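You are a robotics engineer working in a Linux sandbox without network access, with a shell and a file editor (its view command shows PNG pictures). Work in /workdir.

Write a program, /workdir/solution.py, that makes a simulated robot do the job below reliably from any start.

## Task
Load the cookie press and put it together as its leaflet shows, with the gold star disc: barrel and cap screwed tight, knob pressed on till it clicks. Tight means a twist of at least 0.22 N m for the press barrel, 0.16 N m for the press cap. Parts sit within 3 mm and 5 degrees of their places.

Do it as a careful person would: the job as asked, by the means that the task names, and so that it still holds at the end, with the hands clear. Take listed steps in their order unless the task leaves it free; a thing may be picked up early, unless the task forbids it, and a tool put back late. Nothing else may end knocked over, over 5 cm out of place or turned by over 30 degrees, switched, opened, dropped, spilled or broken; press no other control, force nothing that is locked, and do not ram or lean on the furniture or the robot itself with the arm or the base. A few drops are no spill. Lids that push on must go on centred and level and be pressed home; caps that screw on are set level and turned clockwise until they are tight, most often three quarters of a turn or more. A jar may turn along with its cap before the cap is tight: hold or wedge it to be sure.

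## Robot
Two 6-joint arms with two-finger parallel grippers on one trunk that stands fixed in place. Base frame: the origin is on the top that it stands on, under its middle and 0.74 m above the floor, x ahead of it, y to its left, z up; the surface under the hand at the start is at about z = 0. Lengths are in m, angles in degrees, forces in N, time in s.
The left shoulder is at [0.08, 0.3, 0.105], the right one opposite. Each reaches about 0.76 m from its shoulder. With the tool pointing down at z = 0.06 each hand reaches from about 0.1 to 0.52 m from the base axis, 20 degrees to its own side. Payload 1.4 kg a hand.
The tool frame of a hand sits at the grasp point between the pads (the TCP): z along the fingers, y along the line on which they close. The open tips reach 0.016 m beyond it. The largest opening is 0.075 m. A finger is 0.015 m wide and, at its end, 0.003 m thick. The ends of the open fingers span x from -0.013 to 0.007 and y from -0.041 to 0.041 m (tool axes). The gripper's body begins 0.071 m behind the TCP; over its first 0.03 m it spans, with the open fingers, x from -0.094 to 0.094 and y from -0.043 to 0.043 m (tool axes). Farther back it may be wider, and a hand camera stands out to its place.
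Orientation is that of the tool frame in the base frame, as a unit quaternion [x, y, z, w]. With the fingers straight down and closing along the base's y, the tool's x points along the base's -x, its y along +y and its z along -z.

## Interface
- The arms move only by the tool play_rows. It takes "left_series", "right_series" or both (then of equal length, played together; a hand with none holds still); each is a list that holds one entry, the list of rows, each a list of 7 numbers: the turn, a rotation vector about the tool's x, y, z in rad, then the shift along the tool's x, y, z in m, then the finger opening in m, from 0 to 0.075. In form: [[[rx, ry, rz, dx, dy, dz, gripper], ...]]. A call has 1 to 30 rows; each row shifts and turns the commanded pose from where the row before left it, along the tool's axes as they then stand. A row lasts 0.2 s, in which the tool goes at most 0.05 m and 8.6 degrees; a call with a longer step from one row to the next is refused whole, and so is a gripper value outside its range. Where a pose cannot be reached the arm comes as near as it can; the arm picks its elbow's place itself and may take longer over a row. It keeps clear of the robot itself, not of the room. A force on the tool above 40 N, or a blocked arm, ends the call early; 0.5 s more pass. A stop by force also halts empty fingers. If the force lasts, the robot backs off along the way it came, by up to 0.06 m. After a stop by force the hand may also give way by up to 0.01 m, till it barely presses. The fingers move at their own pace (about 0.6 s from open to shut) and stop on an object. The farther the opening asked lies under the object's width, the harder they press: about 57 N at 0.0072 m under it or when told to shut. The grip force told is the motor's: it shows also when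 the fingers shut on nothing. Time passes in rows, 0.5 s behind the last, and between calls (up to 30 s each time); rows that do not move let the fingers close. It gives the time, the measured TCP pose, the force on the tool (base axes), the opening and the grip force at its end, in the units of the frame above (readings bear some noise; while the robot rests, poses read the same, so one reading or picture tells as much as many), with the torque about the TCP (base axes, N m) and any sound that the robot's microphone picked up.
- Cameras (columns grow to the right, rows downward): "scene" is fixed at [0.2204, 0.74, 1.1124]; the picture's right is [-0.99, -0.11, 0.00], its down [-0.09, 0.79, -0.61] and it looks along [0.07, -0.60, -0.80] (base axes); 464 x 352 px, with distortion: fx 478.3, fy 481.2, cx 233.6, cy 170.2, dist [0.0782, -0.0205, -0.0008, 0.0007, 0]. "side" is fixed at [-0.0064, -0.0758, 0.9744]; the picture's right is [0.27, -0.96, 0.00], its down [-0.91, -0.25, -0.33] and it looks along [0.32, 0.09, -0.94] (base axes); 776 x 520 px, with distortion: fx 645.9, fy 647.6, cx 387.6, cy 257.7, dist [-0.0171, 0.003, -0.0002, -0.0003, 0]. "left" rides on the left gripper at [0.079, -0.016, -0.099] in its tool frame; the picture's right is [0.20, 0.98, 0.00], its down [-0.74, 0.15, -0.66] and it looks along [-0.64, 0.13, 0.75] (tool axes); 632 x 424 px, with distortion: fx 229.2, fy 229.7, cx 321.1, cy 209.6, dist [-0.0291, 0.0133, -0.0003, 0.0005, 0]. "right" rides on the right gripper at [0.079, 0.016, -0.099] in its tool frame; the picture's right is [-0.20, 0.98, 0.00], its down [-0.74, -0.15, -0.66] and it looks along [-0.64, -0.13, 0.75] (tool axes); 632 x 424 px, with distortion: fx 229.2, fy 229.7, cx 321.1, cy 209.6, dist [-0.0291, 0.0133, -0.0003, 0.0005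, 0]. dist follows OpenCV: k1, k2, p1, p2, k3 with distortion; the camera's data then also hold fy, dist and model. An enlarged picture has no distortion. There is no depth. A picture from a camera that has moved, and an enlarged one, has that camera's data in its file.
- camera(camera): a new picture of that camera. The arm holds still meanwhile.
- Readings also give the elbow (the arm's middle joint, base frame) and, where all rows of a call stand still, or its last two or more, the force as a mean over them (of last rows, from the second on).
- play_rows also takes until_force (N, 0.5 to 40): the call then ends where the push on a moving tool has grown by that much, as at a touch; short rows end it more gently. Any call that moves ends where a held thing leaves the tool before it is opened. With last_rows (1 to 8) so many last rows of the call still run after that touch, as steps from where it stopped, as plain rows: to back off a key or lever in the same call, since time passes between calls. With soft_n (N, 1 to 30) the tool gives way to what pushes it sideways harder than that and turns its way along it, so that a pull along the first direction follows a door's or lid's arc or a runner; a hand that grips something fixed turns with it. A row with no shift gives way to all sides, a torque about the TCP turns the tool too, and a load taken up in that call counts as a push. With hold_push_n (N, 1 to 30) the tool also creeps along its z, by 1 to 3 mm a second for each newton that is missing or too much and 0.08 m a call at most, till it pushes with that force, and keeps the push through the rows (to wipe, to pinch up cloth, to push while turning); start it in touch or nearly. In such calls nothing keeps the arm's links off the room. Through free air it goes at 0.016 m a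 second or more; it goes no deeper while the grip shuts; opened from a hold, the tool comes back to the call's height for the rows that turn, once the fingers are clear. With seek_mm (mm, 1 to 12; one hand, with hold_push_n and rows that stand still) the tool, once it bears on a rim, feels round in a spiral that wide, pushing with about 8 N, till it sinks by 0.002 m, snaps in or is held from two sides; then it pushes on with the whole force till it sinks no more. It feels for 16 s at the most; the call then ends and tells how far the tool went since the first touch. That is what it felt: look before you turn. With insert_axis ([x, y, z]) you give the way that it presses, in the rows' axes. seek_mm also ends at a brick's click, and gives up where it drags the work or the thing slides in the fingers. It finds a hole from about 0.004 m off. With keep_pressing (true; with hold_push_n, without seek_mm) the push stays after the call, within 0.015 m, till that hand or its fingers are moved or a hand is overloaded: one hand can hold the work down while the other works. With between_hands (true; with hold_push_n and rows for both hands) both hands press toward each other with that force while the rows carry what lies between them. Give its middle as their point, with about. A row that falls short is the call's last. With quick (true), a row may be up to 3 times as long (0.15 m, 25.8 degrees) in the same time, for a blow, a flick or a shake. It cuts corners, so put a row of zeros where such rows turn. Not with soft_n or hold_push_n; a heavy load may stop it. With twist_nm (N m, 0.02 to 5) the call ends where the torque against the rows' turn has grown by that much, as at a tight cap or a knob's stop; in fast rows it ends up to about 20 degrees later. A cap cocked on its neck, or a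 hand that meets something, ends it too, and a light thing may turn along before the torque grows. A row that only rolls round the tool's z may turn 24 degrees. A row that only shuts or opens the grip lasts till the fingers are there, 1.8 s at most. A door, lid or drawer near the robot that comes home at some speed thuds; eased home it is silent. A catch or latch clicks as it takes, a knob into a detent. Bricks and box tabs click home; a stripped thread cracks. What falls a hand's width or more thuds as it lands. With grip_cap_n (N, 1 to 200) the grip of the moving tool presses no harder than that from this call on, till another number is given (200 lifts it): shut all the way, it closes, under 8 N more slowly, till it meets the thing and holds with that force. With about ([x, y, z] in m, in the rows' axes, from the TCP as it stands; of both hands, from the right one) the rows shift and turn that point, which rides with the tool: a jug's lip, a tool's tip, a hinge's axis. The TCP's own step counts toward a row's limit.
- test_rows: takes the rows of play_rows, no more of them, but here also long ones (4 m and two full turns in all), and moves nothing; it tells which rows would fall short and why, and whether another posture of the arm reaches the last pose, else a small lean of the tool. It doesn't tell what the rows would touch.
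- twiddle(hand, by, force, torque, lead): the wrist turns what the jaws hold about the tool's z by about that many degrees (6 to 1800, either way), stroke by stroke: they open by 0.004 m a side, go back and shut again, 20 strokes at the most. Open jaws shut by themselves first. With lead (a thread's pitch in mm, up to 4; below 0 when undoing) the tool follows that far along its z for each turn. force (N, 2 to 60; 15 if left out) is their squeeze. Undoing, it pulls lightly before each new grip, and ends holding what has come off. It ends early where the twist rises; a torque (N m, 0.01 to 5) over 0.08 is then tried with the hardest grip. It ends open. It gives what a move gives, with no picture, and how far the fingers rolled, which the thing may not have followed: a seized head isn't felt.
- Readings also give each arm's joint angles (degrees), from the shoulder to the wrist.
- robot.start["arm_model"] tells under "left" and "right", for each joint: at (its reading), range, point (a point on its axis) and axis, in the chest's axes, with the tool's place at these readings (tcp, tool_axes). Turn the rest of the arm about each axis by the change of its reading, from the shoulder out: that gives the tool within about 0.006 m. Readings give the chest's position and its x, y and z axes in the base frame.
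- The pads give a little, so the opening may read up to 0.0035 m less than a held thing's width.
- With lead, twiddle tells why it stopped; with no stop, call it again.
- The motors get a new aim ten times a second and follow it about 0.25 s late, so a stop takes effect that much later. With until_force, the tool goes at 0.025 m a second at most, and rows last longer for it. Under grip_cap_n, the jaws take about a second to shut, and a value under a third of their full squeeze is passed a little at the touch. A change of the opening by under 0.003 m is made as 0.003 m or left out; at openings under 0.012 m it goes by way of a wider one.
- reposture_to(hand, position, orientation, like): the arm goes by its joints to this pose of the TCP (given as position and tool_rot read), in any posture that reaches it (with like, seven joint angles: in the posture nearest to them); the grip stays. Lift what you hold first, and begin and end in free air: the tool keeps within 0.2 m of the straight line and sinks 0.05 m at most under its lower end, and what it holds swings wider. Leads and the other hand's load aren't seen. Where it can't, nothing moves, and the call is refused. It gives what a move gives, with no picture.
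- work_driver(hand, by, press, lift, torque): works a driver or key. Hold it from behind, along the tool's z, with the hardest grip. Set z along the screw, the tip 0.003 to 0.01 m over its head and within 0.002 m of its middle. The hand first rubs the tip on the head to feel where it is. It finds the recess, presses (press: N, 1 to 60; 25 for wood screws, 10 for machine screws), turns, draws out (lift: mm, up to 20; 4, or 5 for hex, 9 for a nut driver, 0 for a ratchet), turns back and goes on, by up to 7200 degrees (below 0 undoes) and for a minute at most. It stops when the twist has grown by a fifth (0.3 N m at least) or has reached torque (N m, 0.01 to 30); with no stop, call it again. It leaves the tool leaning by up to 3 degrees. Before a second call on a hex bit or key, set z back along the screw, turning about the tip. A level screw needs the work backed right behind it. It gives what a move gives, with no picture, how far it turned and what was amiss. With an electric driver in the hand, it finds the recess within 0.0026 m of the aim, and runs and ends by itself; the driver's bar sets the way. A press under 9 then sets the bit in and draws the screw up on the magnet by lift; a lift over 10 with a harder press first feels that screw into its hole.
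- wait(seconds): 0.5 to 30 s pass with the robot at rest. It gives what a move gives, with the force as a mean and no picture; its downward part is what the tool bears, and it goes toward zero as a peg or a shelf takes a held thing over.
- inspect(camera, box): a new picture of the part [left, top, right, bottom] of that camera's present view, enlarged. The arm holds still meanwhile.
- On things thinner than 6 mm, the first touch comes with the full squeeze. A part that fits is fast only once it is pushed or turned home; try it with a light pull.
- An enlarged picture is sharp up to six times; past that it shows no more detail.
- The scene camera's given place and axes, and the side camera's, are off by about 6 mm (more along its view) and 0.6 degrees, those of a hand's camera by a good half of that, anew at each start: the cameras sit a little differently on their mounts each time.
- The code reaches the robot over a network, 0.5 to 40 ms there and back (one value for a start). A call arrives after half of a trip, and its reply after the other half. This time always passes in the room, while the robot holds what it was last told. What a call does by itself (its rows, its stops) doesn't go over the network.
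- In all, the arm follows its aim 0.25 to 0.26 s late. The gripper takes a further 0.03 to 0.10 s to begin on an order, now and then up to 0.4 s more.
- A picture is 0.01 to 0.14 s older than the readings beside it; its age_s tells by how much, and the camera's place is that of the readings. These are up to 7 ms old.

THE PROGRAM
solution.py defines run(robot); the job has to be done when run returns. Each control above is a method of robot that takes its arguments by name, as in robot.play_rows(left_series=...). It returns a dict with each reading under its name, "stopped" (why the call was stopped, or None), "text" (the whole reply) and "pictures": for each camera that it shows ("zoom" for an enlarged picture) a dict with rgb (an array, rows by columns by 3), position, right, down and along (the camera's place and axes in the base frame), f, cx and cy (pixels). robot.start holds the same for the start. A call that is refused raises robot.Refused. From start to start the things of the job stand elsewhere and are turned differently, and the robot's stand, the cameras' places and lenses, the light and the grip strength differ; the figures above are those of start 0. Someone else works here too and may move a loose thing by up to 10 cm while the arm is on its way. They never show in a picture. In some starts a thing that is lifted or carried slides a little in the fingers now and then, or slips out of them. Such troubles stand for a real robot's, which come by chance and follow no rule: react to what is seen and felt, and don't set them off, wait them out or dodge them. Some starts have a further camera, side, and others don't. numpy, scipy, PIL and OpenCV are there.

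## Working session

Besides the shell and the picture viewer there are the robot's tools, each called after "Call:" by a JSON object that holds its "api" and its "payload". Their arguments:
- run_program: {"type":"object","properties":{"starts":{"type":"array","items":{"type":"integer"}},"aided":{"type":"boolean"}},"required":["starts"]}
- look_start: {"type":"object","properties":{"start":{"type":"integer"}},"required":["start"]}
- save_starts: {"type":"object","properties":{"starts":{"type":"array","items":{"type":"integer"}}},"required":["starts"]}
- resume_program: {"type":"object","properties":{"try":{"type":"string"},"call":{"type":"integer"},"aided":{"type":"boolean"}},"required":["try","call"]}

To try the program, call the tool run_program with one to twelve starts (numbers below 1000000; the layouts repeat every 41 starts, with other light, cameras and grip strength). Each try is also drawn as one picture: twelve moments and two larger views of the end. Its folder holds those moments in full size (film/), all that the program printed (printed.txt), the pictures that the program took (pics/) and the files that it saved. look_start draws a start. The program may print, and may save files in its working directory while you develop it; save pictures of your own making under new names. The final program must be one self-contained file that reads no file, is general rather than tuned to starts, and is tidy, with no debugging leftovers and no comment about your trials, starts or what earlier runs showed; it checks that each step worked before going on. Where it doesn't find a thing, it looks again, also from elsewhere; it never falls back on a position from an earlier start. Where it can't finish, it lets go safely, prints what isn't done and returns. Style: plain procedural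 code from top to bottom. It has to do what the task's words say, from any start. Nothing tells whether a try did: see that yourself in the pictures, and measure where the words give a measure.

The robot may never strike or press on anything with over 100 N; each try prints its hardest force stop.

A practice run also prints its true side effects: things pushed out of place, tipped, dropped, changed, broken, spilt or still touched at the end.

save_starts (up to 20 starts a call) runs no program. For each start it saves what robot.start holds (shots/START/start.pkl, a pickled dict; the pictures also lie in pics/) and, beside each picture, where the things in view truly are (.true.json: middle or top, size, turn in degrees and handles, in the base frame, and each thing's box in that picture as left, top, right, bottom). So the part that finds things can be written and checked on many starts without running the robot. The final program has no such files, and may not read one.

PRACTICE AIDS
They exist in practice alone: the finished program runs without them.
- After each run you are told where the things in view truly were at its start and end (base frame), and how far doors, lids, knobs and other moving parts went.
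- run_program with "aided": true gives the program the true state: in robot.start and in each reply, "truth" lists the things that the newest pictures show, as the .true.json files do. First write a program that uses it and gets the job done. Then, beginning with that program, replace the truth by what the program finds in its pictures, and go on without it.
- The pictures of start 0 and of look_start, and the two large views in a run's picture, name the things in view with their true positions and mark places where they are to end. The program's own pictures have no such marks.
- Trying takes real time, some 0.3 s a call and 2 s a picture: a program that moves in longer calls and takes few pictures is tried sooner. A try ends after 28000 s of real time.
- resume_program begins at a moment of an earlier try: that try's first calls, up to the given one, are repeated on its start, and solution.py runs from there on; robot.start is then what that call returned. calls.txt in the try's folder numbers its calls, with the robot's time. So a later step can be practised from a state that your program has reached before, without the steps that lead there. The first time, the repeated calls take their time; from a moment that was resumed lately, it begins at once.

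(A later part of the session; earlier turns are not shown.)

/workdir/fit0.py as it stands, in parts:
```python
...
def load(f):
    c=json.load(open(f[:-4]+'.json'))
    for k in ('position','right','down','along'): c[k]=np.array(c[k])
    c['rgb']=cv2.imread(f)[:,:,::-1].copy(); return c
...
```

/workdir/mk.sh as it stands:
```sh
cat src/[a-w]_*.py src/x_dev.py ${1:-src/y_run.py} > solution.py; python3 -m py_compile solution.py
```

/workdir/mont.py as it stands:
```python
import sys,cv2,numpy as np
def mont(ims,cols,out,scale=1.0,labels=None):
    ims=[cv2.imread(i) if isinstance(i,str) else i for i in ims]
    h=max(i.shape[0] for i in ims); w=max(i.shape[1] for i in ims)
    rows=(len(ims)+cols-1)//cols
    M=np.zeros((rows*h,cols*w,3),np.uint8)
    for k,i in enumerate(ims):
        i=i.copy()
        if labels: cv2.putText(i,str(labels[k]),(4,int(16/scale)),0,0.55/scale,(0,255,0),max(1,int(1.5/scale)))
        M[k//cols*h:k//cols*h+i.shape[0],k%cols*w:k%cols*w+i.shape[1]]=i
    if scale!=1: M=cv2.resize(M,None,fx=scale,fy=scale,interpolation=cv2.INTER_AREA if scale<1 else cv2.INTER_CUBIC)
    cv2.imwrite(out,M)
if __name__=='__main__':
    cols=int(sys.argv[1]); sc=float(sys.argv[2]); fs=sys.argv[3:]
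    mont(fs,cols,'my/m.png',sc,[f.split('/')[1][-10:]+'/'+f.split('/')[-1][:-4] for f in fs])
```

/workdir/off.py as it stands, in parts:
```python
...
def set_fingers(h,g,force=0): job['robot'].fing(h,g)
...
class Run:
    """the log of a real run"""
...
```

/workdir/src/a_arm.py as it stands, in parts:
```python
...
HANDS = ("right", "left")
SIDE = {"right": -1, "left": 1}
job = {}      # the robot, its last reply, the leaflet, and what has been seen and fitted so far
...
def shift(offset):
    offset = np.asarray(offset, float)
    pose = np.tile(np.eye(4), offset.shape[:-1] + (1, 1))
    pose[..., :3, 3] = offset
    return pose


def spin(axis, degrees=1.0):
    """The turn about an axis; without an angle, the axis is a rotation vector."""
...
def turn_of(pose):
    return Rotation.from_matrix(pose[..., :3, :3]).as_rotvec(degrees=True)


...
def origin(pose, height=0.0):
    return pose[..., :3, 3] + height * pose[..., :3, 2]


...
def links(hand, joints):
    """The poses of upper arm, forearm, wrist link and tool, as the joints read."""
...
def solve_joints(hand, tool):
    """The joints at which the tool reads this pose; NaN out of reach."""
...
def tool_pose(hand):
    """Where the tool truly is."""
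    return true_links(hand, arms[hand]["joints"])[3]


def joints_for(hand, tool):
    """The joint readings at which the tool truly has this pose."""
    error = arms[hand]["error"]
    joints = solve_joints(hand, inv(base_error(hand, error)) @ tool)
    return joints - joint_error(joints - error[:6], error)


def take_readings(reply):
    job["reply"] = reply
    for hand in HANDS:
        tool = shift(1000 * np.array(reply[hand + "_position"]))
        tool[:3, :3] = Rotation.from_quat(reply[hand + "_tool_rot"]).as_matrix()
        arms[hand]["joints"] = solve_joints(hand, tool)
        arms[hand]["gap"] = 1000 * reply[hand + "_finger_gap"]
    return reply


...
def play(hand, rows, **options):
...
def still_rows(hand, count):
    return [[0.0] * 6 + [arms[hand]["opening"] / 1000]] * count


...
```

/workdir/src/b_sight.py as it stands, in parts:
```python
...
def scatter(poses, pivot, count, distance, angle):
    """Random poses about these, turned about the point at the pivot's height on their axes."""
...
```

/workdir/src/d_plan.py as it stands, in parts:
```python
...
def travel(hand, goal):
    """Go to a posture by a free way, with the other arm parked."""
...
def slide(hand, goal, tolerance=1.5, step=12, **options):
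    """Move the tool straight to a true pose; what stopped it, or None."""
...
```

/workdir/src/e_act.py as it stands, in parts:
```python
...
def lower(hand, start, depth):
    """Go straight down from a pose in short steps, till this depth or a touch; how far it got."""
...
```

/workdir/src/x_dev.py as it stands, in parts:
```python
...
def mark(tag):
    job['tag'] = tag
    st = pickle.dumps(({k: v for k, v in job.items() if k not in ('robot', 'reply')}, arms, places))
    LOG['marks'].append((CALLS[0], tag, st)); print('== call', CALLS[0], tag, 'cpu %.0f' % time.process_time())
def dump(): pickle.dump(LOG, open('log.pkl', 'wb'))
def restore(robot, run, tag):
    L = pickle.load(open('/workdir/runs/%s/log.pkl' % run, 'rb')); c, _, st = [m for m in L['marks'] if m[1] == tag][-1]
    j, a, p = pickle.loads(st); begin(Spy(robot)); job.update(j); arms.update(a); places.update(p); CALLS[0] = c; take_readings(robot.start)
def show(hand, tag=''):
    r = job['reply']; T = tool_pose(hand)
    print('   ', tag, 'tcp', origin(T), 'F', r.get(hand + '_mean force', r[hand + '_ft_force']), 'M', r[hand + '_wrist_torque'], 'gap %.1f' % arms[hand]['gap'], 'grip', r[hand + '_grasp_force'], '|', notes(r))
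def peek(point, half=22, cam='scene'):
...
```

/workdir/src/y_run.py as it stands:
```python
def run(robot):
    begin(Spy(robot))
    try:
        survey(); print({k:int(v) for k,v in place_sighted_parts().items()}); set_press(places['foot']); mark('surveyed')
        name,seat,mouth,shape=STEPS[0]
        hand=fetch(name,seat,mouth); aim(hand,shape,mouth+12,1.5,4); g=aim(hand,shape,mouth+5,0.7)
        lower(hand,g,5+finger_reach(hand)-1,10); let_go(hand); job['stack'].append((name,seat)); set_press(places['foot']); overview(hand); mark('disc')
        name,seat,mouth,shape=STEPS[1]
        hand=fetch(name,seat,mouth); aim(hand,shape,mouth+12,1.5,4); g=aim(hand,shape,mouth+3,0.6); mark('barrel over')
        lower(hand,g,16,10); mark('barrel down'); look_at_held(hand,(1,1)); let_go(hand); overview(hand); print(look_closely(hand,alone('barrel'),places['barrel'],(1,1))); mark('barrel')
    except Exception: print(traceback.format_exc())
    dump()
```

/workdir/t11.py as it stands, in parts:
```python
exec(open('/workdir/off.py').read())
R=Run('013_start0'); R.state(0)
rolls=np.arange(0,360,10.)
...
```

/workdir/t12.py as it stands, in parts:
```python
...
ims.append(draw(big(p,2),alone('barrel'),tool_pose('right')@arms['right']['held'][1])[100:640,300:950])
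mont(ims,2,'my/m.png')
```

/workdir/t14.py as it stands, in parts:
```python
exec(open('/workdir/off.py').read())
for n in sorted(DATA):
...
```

Call:
{"api": "resume_program", "payload": {"try": "017_start0", "call": 308}}

```text
start 0: the program ran to its end; ended at 355 s after 95 calls; force stops 2, the hardest at 80 N; side effects: none; picture: runs/018_start0/film.png
truly, at the start (base frame, m): cookie press foot middle [0.348, -0.004, 0.017], turned -41.0 degrees; gold star disc middle [0.355, 0.18, 0.02], turned -90.0 degrees; brown dough round middle [0.489, 0.265, 0.019], turned -69.0 degrees; cream dough round middle [0.387, 0.241, 0.022], turned -175.0 degrees; pink dough round middle [0.454, -0.054, 0.012], turned -29.0 degrees; press plunger middle [0.492, -0.292, 0.042], turned 124.0 degrees; orange stop collar middle [0.313, -0.225, 0.017], turned -96.0 degrees; press barrel middle [0.426, -0.222, 0.036], turned 176.0 degrees; press cap middle [0.341, -0.157, 0.018], turned 19.0 degrees; plunger knob middle [0.241, -0.082, 0.015], turned 135.0 degrees; dough board middle [0.355, 0.22, 0.009], turned -90.0 degrees; black cross disc middle [0.437, 0.18, 0.02], turned -90.0 degrees; press parts board middle [0.349, -0.182, 0.005], turned -90.0 degrees; silver sun disc middle [0.273, 0.18, 0.02], turned -90.0 degrees; cookie press leaflet middle [0.608, -0.014, 0.133], turned -92.0 degrees
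truly, at the end (base frame, m): cookie press foot middle [0.381, 0.096, 0.017], turned -16.0 degrees; gold star disc middle [0.381, 0.096, 0.022], turned -58.0 degrees; brown dough round middle [0.492, 0.266, 0.018], turned -70.0 degrees; cream dough round middle [0.387, 0.242, 0.022], turned -174.0 degrees; pink dough round middle [0.454, -0.054, 0.012], turned -29.0 degrees; press plunger middle [0.492, -0.292, 0.042], turned 124.0 degrees; orange stop collar middle [0.313, -0.225, 0.017], turned -96.0 degrees; press barrel middle [0.381, 0.096, 0.079], turned -83.0 degrees; press cap middle [0.341, -0.157, 0.018], turned 19.0 degrees; plunger knob middle [0.241, -0.082, 0.015], turned 135.0 degrees; black cross disc middle [0.437, 0.181, 0.02], turned -90.0 degrees; silver sun disc middle [0.273, 0.181, 0.02], turned -90.0 degrees; dough board middle [0.355, 0.222, 0.009], turned -90.0 degrees; cookie press leaflet middle [0.608, -0.014, 0.133], turned -92.0 degrees; press parts board middle [0.349, -0.182, 0.005], turned -90.0 degrees
0.01] gap 74.8 grip 0.0 | stops so far: 1, the hardest at 80 N
== call 342 stroke1 cpu 2
   barrel [-10.55  -1.54 -19.25] [-5.88  2.16] 0.22 0.56 [346.87  21.86   2.63]
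stroke 2 26
    push tcp [344.93  19.59  80.5 ] F [2.33, 0.4, 12.57] M [-0.22, 0.67, 0.03] gap 47.5 grip 36.4 | stops so far: 1, the hardest at 80 N
     tcp [359.8   49.63  74.37] F [-4.9, -6.0, 16.7] M [0.57, 0.6, 0.11] gap 47.5 grip 34.9 | stops so far: 1, the hardest at 80 N
     tcp [358.69  48.42  63.22] F [-4.9, 2.0, 24.7] M [-0.35, -0.33, 0.07] gap 47.0 grip 32.0 | stops so far: 1, the hardest at 80 N
     tcp [358.45  44.29  63.81] F [-3.1, 4.3, 32.7] M [-0.42, -0.34, 0.06] gap 46.7 grip 32.2 | stops so far: 1, the hardest at 80 N
    after tcp [358.45  44.29  63.91] F [-2.06, 6.69, 32.44] M [-0.45, -0.35, 0.03] gap 46.7 grip 31.7 | stops so far: 1, the hardest at 80 N
  [368] stopped in row 1 (right hand): the force on the tool passed its limit at 55 N (the readings are from after the stop); the commanded pose is now the measured one | stops so far: 2, the hardest at 80 N / stopped in row 1 (right hand): the force on the tool passed its limit at 55 N (the readings are from after the stop); the commanded pose is now the measured one
    open tcp [355.77  51.18  66.56] F [-1.39, -1.76, 1.37] M [-0.08, -0.05, 0.01] gap 75.1 grip 0.5 | stops so far: 2, the hardest at 80 N
== call 369 stroke2 cpu 3
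   barrel [ 22.9  -40.81 -40.94] [-7.69 -7.02] 0.22 0.13 [356.09   2.6   10.68]
stroke 3 26
    push tcp [366.99  39.07  63.01] F [0.32, -1.8, 10.8] M [-0.4, 0.66, 0.13] gap 35.6 grip 34.0 | stops so far: 2, the hardest at 80 N
  [394] stopped in row 8 (right hand): the held thing left the tool; the commanded pose is now the measured one | stops so far: 2, the hardest at 80 N / stopped in row 8 (right hand): the held thing left the tool; the commanded pose is now the measured one
     tcp [376.48  42.28  60.68] F [1.3, 1.8, -0.8] M [0.11, -0.04, -0.03] gap 11.9 grip 0.0 | stops so far: 2, the hardest at 80 N / stopped in row 8 (right hand): the held thing left the tool; the commanded pose is now the measured one
    after tcp [375.    41.38  60.13] F [-1.53, -1.49, -0.68] M [0.01, 0.0, -0.04] gap 0.0 grip 43.6 | stops so far: 2, the hardest at 80 N
    open tcp [375.19  41.19  60.23] F [-0.21, -0.21, -0.3] M [-0.02, -0.02, 0.02] gap 75.1 grip 0.1 | stops so far: 2, the hardest at 80 N
== call 401 stroke3 cpu 5
   barrel [-69.89   8.83 -55.89] [-10.75  -8.02] 0.22 0.21 [358.39   5.09  21.8 ]
```

```bash
cd /workdir && head -22 runs/018_start0/printed.txt | cut -c1-260; python3 - <<'E'
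import pickle,numpy as np
L=pickle.load(open('/workdir/runs/018_start0/log.pkl','rb'))
for c,k,kw,r in L['plays'][:32]:
    rows=np.array(kw['right_series'][0]); print(c,r['time'],len(rows),(rows[:,3:6].sum(0)*1000).round(1),rows[-1,6],kw.get('hold_push_n',''),r['right_position'],r['right_finger_gap'],r['right_ft_force'])
E
```

```text
stroke 0 20
    push tcp [347.45  -4.72 127.73] F [1.43, 0.08, 12.27] M [-0.1, 0.46, 0.02] gap 47.0 grip 33.4 | 
     tcp [350.28   1.48 123.14] F [-6.9, -4.3, 21.4] M [-0.33, 0.02, 0.02] gap 46.7 grip 33.1 | 
     tcp [360.05   6.12 116.66] F [-3.4, -0.5, 22.5] M [-0.5, 0.04, 0.09] gap 47.0 grip 35.3 | 
     tcp [355.84   7.63 114.88] F [-1.2, 1.3, 21.0] M [-0.36, 0.09, 0.05] gap 46.7 grip 32.9 | 
    after tcp [355.85   7.53 114.78] F [-0.09, 2.26, 21.15] M [-0.34, 0.02, -0.01] gap 46.7 grip 32.9 | 
    open tcp [345.24   3.82  74.64] F [1.82, 3.84, 8.43] M [0.05, -0.09, -0.02] gap 74.8 grip 1.1 | 
== call 319 stroke0 cpu 0
   barrel [-12.98  -0.3   17.77] [-2.21  3.17] 0.43 0.56 [355.09  12.1    1.77]
  [322] None | right hand out of reach, approached as far as the arm can: row 5 (row 5: joint 4 at its end (1 is at the shoulder); short by 0.011 m and 1.0 degrees)
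stroke 1 26
    push tcp [350.7    4.61 114.85] F [1.46, 0.28, 11.71] M [-0.21, -0.11, -0.02] gap 46.7 grip 36.5 | 
     tcp [363.19  32.1  115.77] F [-2.5, -2.9, 17.6] M [-0.11, 0.33, 0.03] gap 46.7 grip 37.5 | 
     tcp [395.07  21.89 105.88] F [2.4, -2.3, 21.3] M [-0.27, 0.06, 0.16] gap 46.7 grip 36.9 | 
     tcp [342.2   17.22  79.44] F [3.5, 0.5, 29.0] M [-0.48, 0.18, 0.01] gap 47.0 grip 34.1 | 
    after tcp [342.12  17.22  79.25] F [4.84, 1.34, 29.97] M [-0.53, 0.24, -0.04] gap 47.0 grip 34.2 | 
  [337] stopped in row 1 (right hand): the force on the tool passed its limit at 80 N (the readings are from after the stop); the commanded pose is now the measured one | stops so far: 1, the hardest at 80 N / stopped in row 1 (right hand): the force on the to
    open tcp [338.66  19.15  72.3 ] F [0.2, 0.06, 1.89] M [-0.01, -0.02, 0.01] gap 74.8 grip 0.0 | stops so far: 1, the hardest at 80 N
== call 342 stroke1 cpu 2
   barrel [-10.55  -1.54 -19.25] [-5.88  2.16] 0.22 0.56 [346.87  21.86   2.63]
stroke 2 26
    push tcp [344.93  19.59  80.5 ] F [2.33, 0.4, 12.57] M [-0.22, 0.67, 0.03] gap 47.5 grip 36.4 | stops so far: 1, the hardest at 80 N
309 236.0 6 [0. 0. 0.] 0.0 25 [0.3511, -0.0006, 0.1269] 0.047 [0.0, -2.4, 15.0]
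310 238.8 9 [ 3.8  2.2 -4.5] 0.0 25 [0.3532, 0.0037, 0.1221] 0.0467 [-6.9, -4.3, 21.4]
311 241.3 10 [  6.5  -2.2 -10.8] 0.0 25 [0.3605, 0.007, 0.1147] 0.047 [-3.4, -0.5, 22.5]
312 242.6 4 [  4.4 -13.4 -18. ] 0.0 25 [0.3554, 0.0084, 0.1128] 0.0467 [-1.2, 1.3, 21.0]
313 243.7 3 [0. 0. 0.] 0.0  [0.3554, 0.0083, 0.1127] 0.0467 [-0.6, 2.2, 22.5]
314 245.0 1 [0. 0. 0.] 0.0503  [0.3529, 0.0152, 0.0748] 0.0513 [4.9, 8.5, 9.7]
315 245.9 2 [0. 0. 0.] 0.0503  [0.3528, 0.0151, 0.0745] 0.0513 [3.7, 4.9, 9.2]
316 246.8 1 [0. 0. 0.] 0.0653  [0.3474, 0.0093, 0.0743] 0.0656 [3.4, 5.2, 9.0]
317 247.8 2 [0. 0. 0.] 0.0653  [0.3474, 0.0093, 0.0743] 0.0656 [2.8, 5.3, 8.9]
318 248.5 1 [0. 0. 0.] 0.075  [0.3438, 0.0047, 0.0728] 0.0748 [1.8, 3.5, 8.7]
319 249.4 2 [0. 0. 0.] 0.075  [0.3438, 0.0047, 0.0728] 0.0748 [1.4, 4.5, 8.1]
322 251.8 5 [-25.4  11.4 -37.6] 0.075  [0.3411, -0.0054, 0.0797] 0.0745 [-0.6, -0.9, -2.0]
323 253.3 5 [-22.4  19.1 -33.5] 0.075  [0.3537, 0.0034, 0.1134] 0.0745 [-3.1, -3.1, -2.9]
324 254.4 2 [-1.9 10.1 -3.7] 0.075  [0.3588, 0.0125, 0.1173] 0.0745 [5.6, 6.1, 2.7]
325 256.7 9 [-1.2  4.4 -0.3] 0.075  [0.36, 0.0179, 0.118] 0.0745 [0.8, 3.8, 0.7]
326 259.0 9 [-0.7  2.4 -0.2] 0.075  [0.3575, 0.0198, 0.1193] 0.0745 [-4.0, -3.3, -2.4]
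327 261.1 8 [-0.4  2.5  1.1] 0.075  [0.3561, 0.0203, 0.1198] 0.0745 [-2.6, -1.3, -1.8]
329 262.6 2 [10.9  1.6 -2.7] 0.075  [0.3567, 0.0099, 0.1166] 0.0745 [0.9, 1.4, 0.5]
330 264.1 1 [0. 0. 0.] 0.0  [0.3554, 0.0092, 0.116] 0.0467 [-2.1, -1.4, -0.8]
331 265.0 2 [0. 0. 0.] 0.0  [0.3554, 0.0092, 0.116] 0.0467 [-1.0, -0.9, 0.5]
332 266.7 6 [0. 0. 0.] 0.0 25 [0.3536, 0.0101, 0.1139] 0.0467 [0.1, -1.8, 13.8]
333 269.0 9 [-1.6  3.3 -1.8] 0.0 25 [0.367, 0.0358, 0.1155] 0.0467 [-2.5, -2.9, 17.6]
334 272.4 12 [ 22.8   5.4 -16. ] 0.0 25 [0.3976, 0.0234, 0.1047] 0.0467 [2.4, -2.3, 21.3]
335 277.1 13 [ 33.2   5.1 -36.9] 0.0 25 [0.3416, 0.0183, 0.0776] 0.047 [3.5, 0.5, 29.0]
336 278.2 3 [0. 0. 0.] 0.0  [0.3415, 0.0183, 0.0774] 0.047 [4.5, 2.2, 30.2]
337 278.9 1 [0. 0. 0.] 0.0503  [0.3429, 0.0248, 0.0734] 0.0578 [0.4, 2.1, 1.9]
338 280.1 2 [0. 0. 0.] 0.0503  [0.3408, 0.0234, 0.0725] 0.051 [2.0, 2.8, 2.4]
339 280.8 1 [0. 0. 0.] 0.0653  [0.3398, 0.0233, 0.072] 0.0648 [0.7, 0.6, 3.4]
340 281.7 2 [0. 0. 0.] 0.0653  [0.3398, 0.0233, 0.0719] 0.0648 [0.3, 1.4, 3.0]
341 282.6 1 [0. 0. 0.] 0.075  [0.3379, 0.0203, 0.0705] 0.0748 [-0.3, 0.6, 2.8]
342 283.5 2 [0. 0. 0.] 0.075  [0.3379, 0.0203, 0.0705] 0.0748 [0.2, 1.1, 1.9]
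345 285.3 2 [-7.2  5.6 -6.8] 0.075  [0.3388, 0.02, 0.0746] 0.0748 [-2.1, -3.2, -1.3]
```

```bash
cd /workdir
cat > t15.py <<'E'
exec(open('/workdir/off.py').read())
import pickle
def pose_of(r,h):
    T=shift(1000*np.array(r[h+'_position'])); T[:3,:3]=Rotation.from_quat(r[h+'_tool_rot']).as_matrix(); return T
def jac(h,q):
    T=links(h,q)[3]; Ts=links(h,q+1e-3*np.eye(6))[3]
    return np.c_[(origin(Ts)-origin(T))/1000,np.radians(turn_of(Ts@inv(T)))].T/np.radians(1e-3)
import matplotlib; matplotlib.use('Agg'); import matplotlib.pyplot as plt
fig,ax=plt.subplots(4,6,figsize=(18,11))
R=Run('013_start0'); S=pickle.load(open('shots/0/start.pkl','rb'))
for hi,h in enumerate(HANDS):
  for hyp in (0,1):
    C=pose_of(S,h) if hyp==0 else shift([400,300*SIDE[h],120])@spin(Y,180); D=[];Tq=[]
    for c,k,kw,r in R.plays:
        if h+'_series' not in kw: continue
        for row in kw[h+'_series'][0]: C=C@shift(1000*np.array(row[3:6]))@spin(np.degrees(row[:3]))
        q=solve_joints(h,pose_of(r,h)); D.append(solve_joints(h,C)-q); Tq.append(-jac(h,q).T@np.r_[r.get(h+'_mean force',r[h+'_ft_force']),r[h+'_wrist_torque']])
    D=np.array(D);Tq=np.array(Tq); print(h,hyp,len(D),D.mean(0),D.std(0))
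    for j in range(6): ax[2*hi+hyp,j].scatter(D[:,j],Tq[:,j],c=np.arange(len(D)),s=12); ax[2*hi+hyp,j].grid()
plt.tight_layout(); plt.savefig('my/m.png',dpi=70)
E
python3 t15.py
```

```text
Traceback (most recent call last):
  File "/workdir/t15.py", line 8, in <module>
    import matplotlib; matplotlib.use('Agg'); import matplotlib.pyplot as plt
    ^^^^^^^^^^^^^^^^^
ModuleNotFoundError: No module named 'matplotlib'
```

View /workdir/my/m.png

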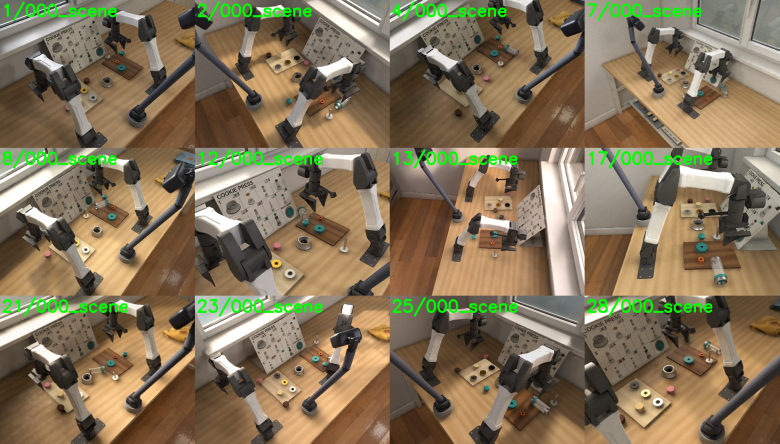

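```bash
cd /workdir && cat >> off.py <<'E'
def pose_of(r,h):
    T=shift(1000*np.array(r[h+'_position'])); T[:3,:3]=Rotation.from_quat(r[h+'_tool_rot']).as_matrix(); return T
def jac(h,q):
    T=links(h,q)[3]; Ts=links(h,q+1e-3*np.eye(6))[3]
    return np.c_[(origin(Ts)-origin(T))/1000,np.radians(turn_of(Ts@inv(T)))].T/np.radians(1e-3)
def scat(x,y,label='',w=220,h=180):
    im=np.full((h,w,3),255,np.uint8); ok=np.isfinite(x)&np.isfinite(y); x,y=x[ok],y[ok]; a,b=abs(x).max()*1.1+1e-9,abs(y).max()*1.1+1e-9
    cv2.line(im,(0,h//2),(w,h//2),(200,)*3); cv2.line(im,(w//2,0),(w//2,h),(200,)*3); cv2.rectangle(im,(0,0),(w,h),(0,0,0))
    for k,(u,v) in enumerate(zip(x,y)): cv2.circle(im,(int(w/2*(1+u/a)),int(h/2*(1-v/b))),2,(int(255*(1-k/len(x))),0,int(255*k/len(x))),-1)
    cv2.putText(im,'%s x%.2f y%.2f'%(label,a,b),(3,12),0,0.4,(0,0,0)); return im
E
cat > t15.py <<'E'
exec(open('/workdir/off.py').read())
R=Run('013_start0'); S=pickle.load(open('shots/0/start.pkl','rb')); ims=[]
for hi,h in enumerate(HANDS):
  for hyp in (0,1):
    C=pose_of(S,h) if hyp==0 else shift([400,300*SIDE[h],120])@spin(Y,180); D=[];Tq=[]
    for c,k,kw,r in R.plays:
        if h+'_series' not in kw: continue
        for row in kw[h+'_series'][0]: C=C@shift(1000*np.array(row[3:6]))@spin(np.degrees(row[:3]))
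        q=solve_joints(h,pose_of(r,h)); D.append(solve_joints(h,C)-q); Tq.append(-jac(h,q).T@np.r_[r.get(h+'_mean force',r[h+'_ft_force']),r[h+'_wrist_torque']])
    D=np.array(D);Tq=np.array(Tq); print(h,hyp,len(D),D.mean(0),D.std(0))
    ims+=[scat(D[:,j],Tq[:,j],f'{h[0]}{hyp} J{j+1}') for j in range(6)]
mont(ims,6,'my/m.png')
E
python3 t15.py
```

```text
right 0 37 [ 0.07 -0.04 -0.05 -0.01  0.06  0.03] [0.28 0.29 0.3  0.28 0.24 0.27]
right 1 37 [-0.24 -1.36  2.09 -2.44  0.59 -0.07] [0.67 0.78 0.57 0.53 1.17 0.6 ]
left 0 95 [ 0.02 -0.15 -0.01 -0.01  0.1   0.04] [0.17 0.33 0.37 0.31 0.3  0.18]
left 1 95 [ 0.34 -0.96 -0.67  0.53 -0.46  0.65] [0.34 0.41 0.66 0.5  0.6  0.3 ]
```

View /workdir/my/m.png

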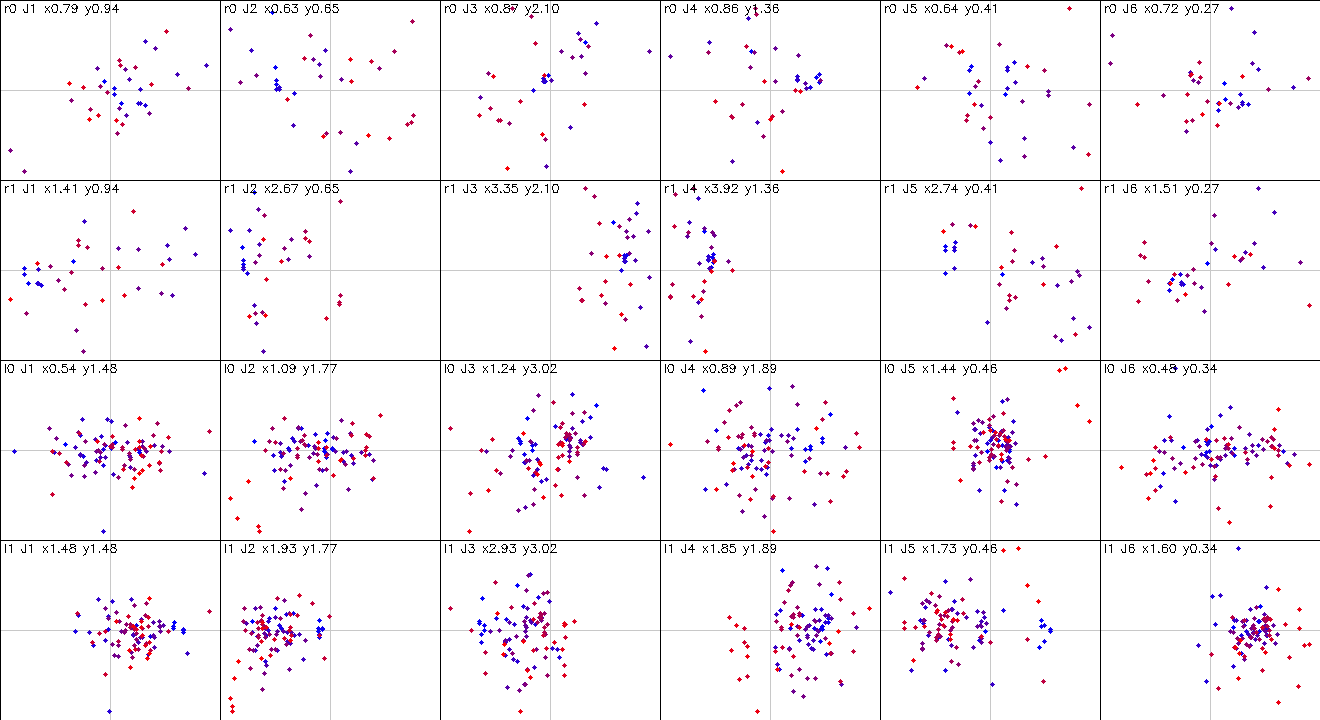

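```bash
cd /workdir && cat > t15.py <<'E'
exec(open('/workdir/off.py').read())
S=pickle.load(open('shots/0/start.pkl','rb')); ims=[]
P=[p for p in Run('013_start0').plays if p[0]<=213]+[p for p in Run('017_start0').plays if p[0]<=304]
D=[];M=[];Pre=[]
for hi,h in enumerate(HANDS):
    C=pose_of(S,h); q0=solve_joints(h,C)
    for c,k,kw,r in P:
        if h+'_series' not in kw: continue
        for row in kw[h+'_series'][0]: C=C@shift(1000*np.array(row[3:6]))@spin(np.degrees(row[:3]))
        q=solve_joints(h,pose_of(r,h)); D.append(solve_joints(h,C)-q); M.append(q-q0); Pre.append(solve_joints(h,C)-q0); q0=q
D=np.array(D);M=np.array(M);Pre=np.array(Pre)
ims+=[scat(np.arcsinh(3*Pre[:,j]),D[:,j],f'J{j+1}') for j in range(6)]
for j in range(6):
    k=abs(Pre[:,j])<2; ims+=[scat(Pre[k,j],M[k,j],f'J{j+1}')]
mont(ims,6,'my/m.png')
E
python3 t15.py
cat > e6.py <<'E'
def run(robot):
    restore(robot,'013_start0','surveyed'); hand='right'
    job['boards']=[shift([349,-182,0]),shift([355,220,0])]
    try:
        set_fingers(hand,0); out=[]
        for pos,yaw,lean in (((250,20,0),60,24),((380,-400,0),30,24),((380,-400,0),-70,30)):
            T=shift(pos)@spin(Z,yaw)@spin(Y,180.-lean)@shift(-18*Z)
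            travel(hand,joints_for(hand,shift(40*Z)@T)); slide(hand,shift(4*Z)@T); lower(hand,shift(4*Z)@T,8); mark('touch')
            for d in ((0,0,-8),(0,0,-8),(0,0,-8),(6,0,0),(-12,0,0),(6,6,0),(0,-12,0),(0,6,0),(0,0,-8),(0,0,12),(0,0,12),(0,0,12)):
                v=tool_pose(hand)[:3,:3].T@np.array(d)/1000
                play(hand,[[0,0,0,*(v/2),0]]*2+still_rows(hand,3)); show(hand)
            slide(hand,shift(50*Z)@T,4)
    except Exception: print(traceback.format_exc())
    dump()
E
sh mk.sh e6.py
```

```text
(no output)
```

View /workdir/my/m.png

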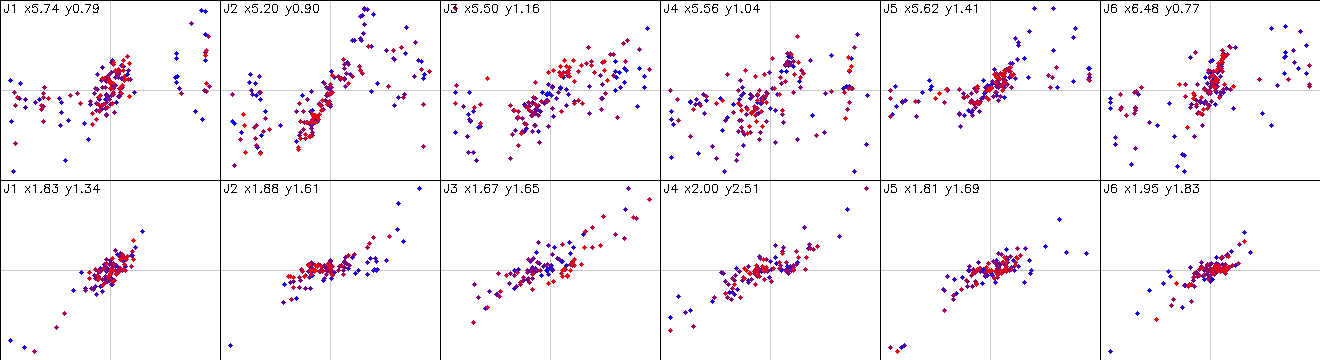

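Call:
{"api": "resume_program", "payload": {"try": "013_start0", "call": 152}}

```text
start 0: the program ran to its end; ended at 191 s after 68 calls; force stops 0; side effects: none; picture: runs/019_start0/film.png
truly, at the start (base frame, m): cookie press foot middle [0.348, -0.004, 0.017], turned -41.0 degrees; gold star disc middle [0.355, 0.18, 0.02], turned -90.0 degrees; brown dough round middle [0.489, 0.265, 0.019], turned -69.0 degrees; cream dough round middle [0.387, 0.241, 0.022], turned -175.0 degrees; pink dough round middle [0.454, -0.054, 0.012], turned -29.0 degrees; press plunger middle [0.492, -0.292, 0.042], turned 124.0 degrees; orange stop collar middle [0.313, -0.225, 0.017], turned -96.0 degrees; press barrel middle [0.426, -0.222, 0.036], turned 176.0 degrees; press cap middle [0.341, -0.157, 0.018], turned 19.0 degrees; plunger knob middle [0.241, -0.082, 0.015], turned 135.0 degrees; dough board middle [0.355, 0.22, 0.009], turned -90.0 degrees; black cross disc middle [0.437, 0.18, 0.02], turned -90.0 degrees; press parts board middle [0.349, -0.182, 0.005], turned -90.0 degrees; silver sun disc middle [0.273, 0.18, 0.02], turned -90.0 degrees; cookie press leaflet middle [0.608, -0.014, 0.133], turned -92.0 degrees
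truly, at the end (base frame, m): cookie press foot middle [0.348, -0.004, 0.017], turned -41.0 degrees; gold star disc middle [0.355, 0.18, 0.02], turned -90.0 degrees; brown dough round middle [0.489, 0.265, 0.019], turned -69.0 degrees; cream dough round middle [0.387, 0.241, 0.022], turned -175.0 degrees; pink dough round middle [0.454, -0.054, 0.012], turned -29.0 degrees; press plunger middle [0.492, -0.292, 0.042], turned 124.0 degrees; orange stop collar middle [0.313, -0.225, 0.017], turned -96.0 degrees; press barrel middle [0.426, -0.222, 0.036], turned 176.0 degrees; press cap middle [0.341, -0.157, 0.018], turned 19.0 degrees; plunger knob middle [0.241, -0.082, 0.015], turned 135.0 degrees; press parts board middle [0.349, -0.182, 0.005], turned -90.0 degrees; dough board middle [0.355, 0.22, 0.009], turned -90.0 degrees; silver sun disc middle [0.273, 0.18, 0.02], turned -90.0 degrees; black cross disc middle [0.437, 0.18, 0.02], turned -90.0 degrees; cookie press leaflet middle [0.608, -0.014, 0.133], turned -92.0 degrees
8.54] F [-0.88, -0.13, 11.27] M [0.0, 0.13, 0.04] gap 0.0 grip 41.6 | 
     tcp [ 373.86 -403.6    18.22] F [-2.7, -0.36, 16.48] M [0.01, 0.2, 0.04] gap 0.0 grip 41.7 | 
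     tcp [ 373.85 -403.38   17.69] F [-5.11, 0.23, 21.89] M [0.0, 0.21, 0.07] gap 0.0 grip 41.7 | 
     tcp [ 374.51 -403.35   17.43] F [-9.58, 0.24, 21.05] M [0.0, 0.06, 0.06] gap 0.0 grip 41.8 | 
     tcp [ 373.23 -404.24   17.4 ] F [-4.33, 0.57, 19.64] M [0.03, 0.18, -0.01] gap 0.0 grip 41.8 | 
     tcp [ 373.83 -402.53   17.41] F [-8.65, -0.75, 21.52] M [0.06, 0.1, 0.09] gap 0.0 grip 41.2 | 
     tcp [ 373.49 -404.65   17.38] F [-7.88, 2.54, 20.35] M [-0.04, 0.12, -0.01] gap 0.0 grip 41.7 | 
     tcp [ 373.96 -403.55   17.36] F [-6.55, -0.46, 21.46] M [0.11, 0.14, 0.01] gap 0.0 grip 41.0 | 
     tcp [ 373.68 -403.65   16.17] F [-7.9, -0.24, 26.58] M [0.06, 0.18, 0.03] gap 0.0 grip 41.2 | 
     tcp [ 373.76 -403.75   17.55] F [-6.55, -0.27, 17.31] M [0.07, 0.04, 0.0] gap 0.0 grip 41.5 | 
     tcp [ 373.75 -403.57   18.26] F [-5.24, 1.58, 7.97] M [0.02, -0.04, -0.02] gap 0.0 grip 41.7 | 
     tcp [ 372.88 -402.9    18.82] F [-3.25, 0.63, 0.83] M [0.01, -0.05, -0.06] gap 0.0 grip 41.9 | 
  lower 2.7 1.0 [ 0.39 -0.09] [0.9, 0.1, 4.3] None
  lower 5.3 1.2 [0.58 0.12] [0.5, 0.9, 5.7] None
== call 206 touch cpu 1
     tcp [ 377.1  -392.01   18.15] F [-1.05, 1.66, 12.38] M [0.13, 0.04, -0.06] gap 0.0 grip 41.7 | 
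     tcp [ 377.08 -391.98   17.73] F [-2.53, 3.5, 16.8] M [0.11, 0.08, -0.05] gap 0.0 grip 40.9 | 
     tcp [ 377.04 -391.56   17.11] F [-4.79, 5.28, 22.45] M [0.07, 0.1, -0.08] gap 0.0 grip 42.1 | 
     tcp [ 377.49 -391.46   17.12] F [-8.84, 4.94, 21.68] M [0.1, -0.04, -0.06] gap 0.0 grip 41.6 | 
     tcp [ 376.35 -391.34   17.09] F [-4.04, 5.67, 21.1] M [0.02, 0.13, -0.01] gap 0.0 grip 42.1 | 
     tcp [ 377.13 -390.45   17.  ] F [-7.91, 3.37, 20.27] M [0.04, 0.02, -0.01] gap 0.0 grip 41.8 | 
     tcp [ 376.88 -392.21   16.89] F [-7.8, 8.13, 23.66] M [0.01, 0.0, -0.04] gap 0.0 grip 41.7 | 
     tcp [ 377.1  -391.33   17.1 ] F [-7.05, 4.5, 22.25] M [0.04, 0.08, 0.02] gap 0.0 grip 41.6 | 
     tcp [ 376.26 -391.53   13.8 ] F [-7.68, 6.14, 26.27] M [0.13, 0.12, -0.02] gap 0.0 grip 41.6 | 
     tcp [ 376.99 -391.62   17.39] F [-7.77, 5.02, 18.64] M [0.03, 0.01, 0.04] gap 0.0 grip 41.4 | 
     tcp [ 376.9  -391.94   18.11] F [-6.21, 3.04, 9.88] M [-0.06, -0.04, 0.07] gap 0.0 grip 41.2 | 
     tcp [ 376.76 -392.18   18.72] F [-4.42, 1.73, 2.44] M [-0.06, -0.04, 0.0] gap 0.0 grip 41.8 |
```

```bash
cd /workdir && cat > t15.py <<'E'
exec(open('/workdir/off.py').read())
S=pickle.load(open('shots/0/start.pkl','rb')); ims=[]
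P=[p for p in Run('013_start0').plays if p[0]<=152]+Run('019_start0').plays
D=[];Tq=[];h='right'
C=pose_of(S,h)
for c,k,kw,r in P:
    if h+'_series' not in kw: continue
    for row in kw[h+'_series'][0]: C=C@shift(1000*np.array(row[3:6]))@spin(np.degrees(row[:3]))
    if r['stopped']: print(c,r['stopped']); C=pose_of(r,h)
    q=solve_joints(h,pose_of(r,h))
    if h+'_mean force' in r and c>152: D.append(solve_joints(h,C)-q); Tq.append(-jac(h,q).T@np.r_[r[h+'_mean force'],r[h+'_wrist_torque']])
D=np.array(D);Tq=np.array(Tq)
for j in range(6):
    A=np.c_[np.radians(D[:,j])]; k=np.linalg.lstsq(A,Tq[:,j],rcond=None)[0]; print(j+1,k,(Tq[:,j]-A@k).std())
mont([scat(D[:,j],Tq[:,j],f'J{j+1}') for j in range(6)],6,'my/m.png')
E
python3 t15.py; head -8 runs/019_start0/printed.txt | cut -c1-150
```

```text
1 [70.01] 0.19778069532694711
2 [77.13] 0.8095631084140197
3 [82.53] 0.3747826060280213
4 [9.15] 0.5038763037813698
5 [11.65] 0.10864167812375293
6 [9.34] 0.03221899100223476
  lower 2.7 1.1 [0.57 0.24] [0.9, 0.6, 4.2] None
  lower 5.3 1.3 [0.27 0.35] [2.0, -0.8, 5.4] None
== call 162 touch cpu 0
     tcp [246.41  14.09  18.77] F [0.08, -1.27, 11.47] M [-0.13, 0.1, 0.03] gap 0.0 grip 41.5 | 
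     tcp [246.01  14.08  18.34] F [-1.22, -3.83, 15.48] M [-0.17, 0.14, 0.01] gap 0.0 grip 41.8 | 
     tcp [246.    13.95  17.92] F [-2.58, -5.09, 20.55] M [-0.21, 0.12, 0.04] gap 0.0 grip 42.0 | 
     tcp [247.9   12.98  17.87] F [-5.5, -7.91, 18.76] M [-0.15, 0.04, -0.05] gap 0.0 grip 41.7 | 
     tcp [245.28  14.12  18.03] F [-1.29, -5.55, 18.11] M [-0.2, 0.15, 0.02] gap 0.0 grip 41.5 | 
```

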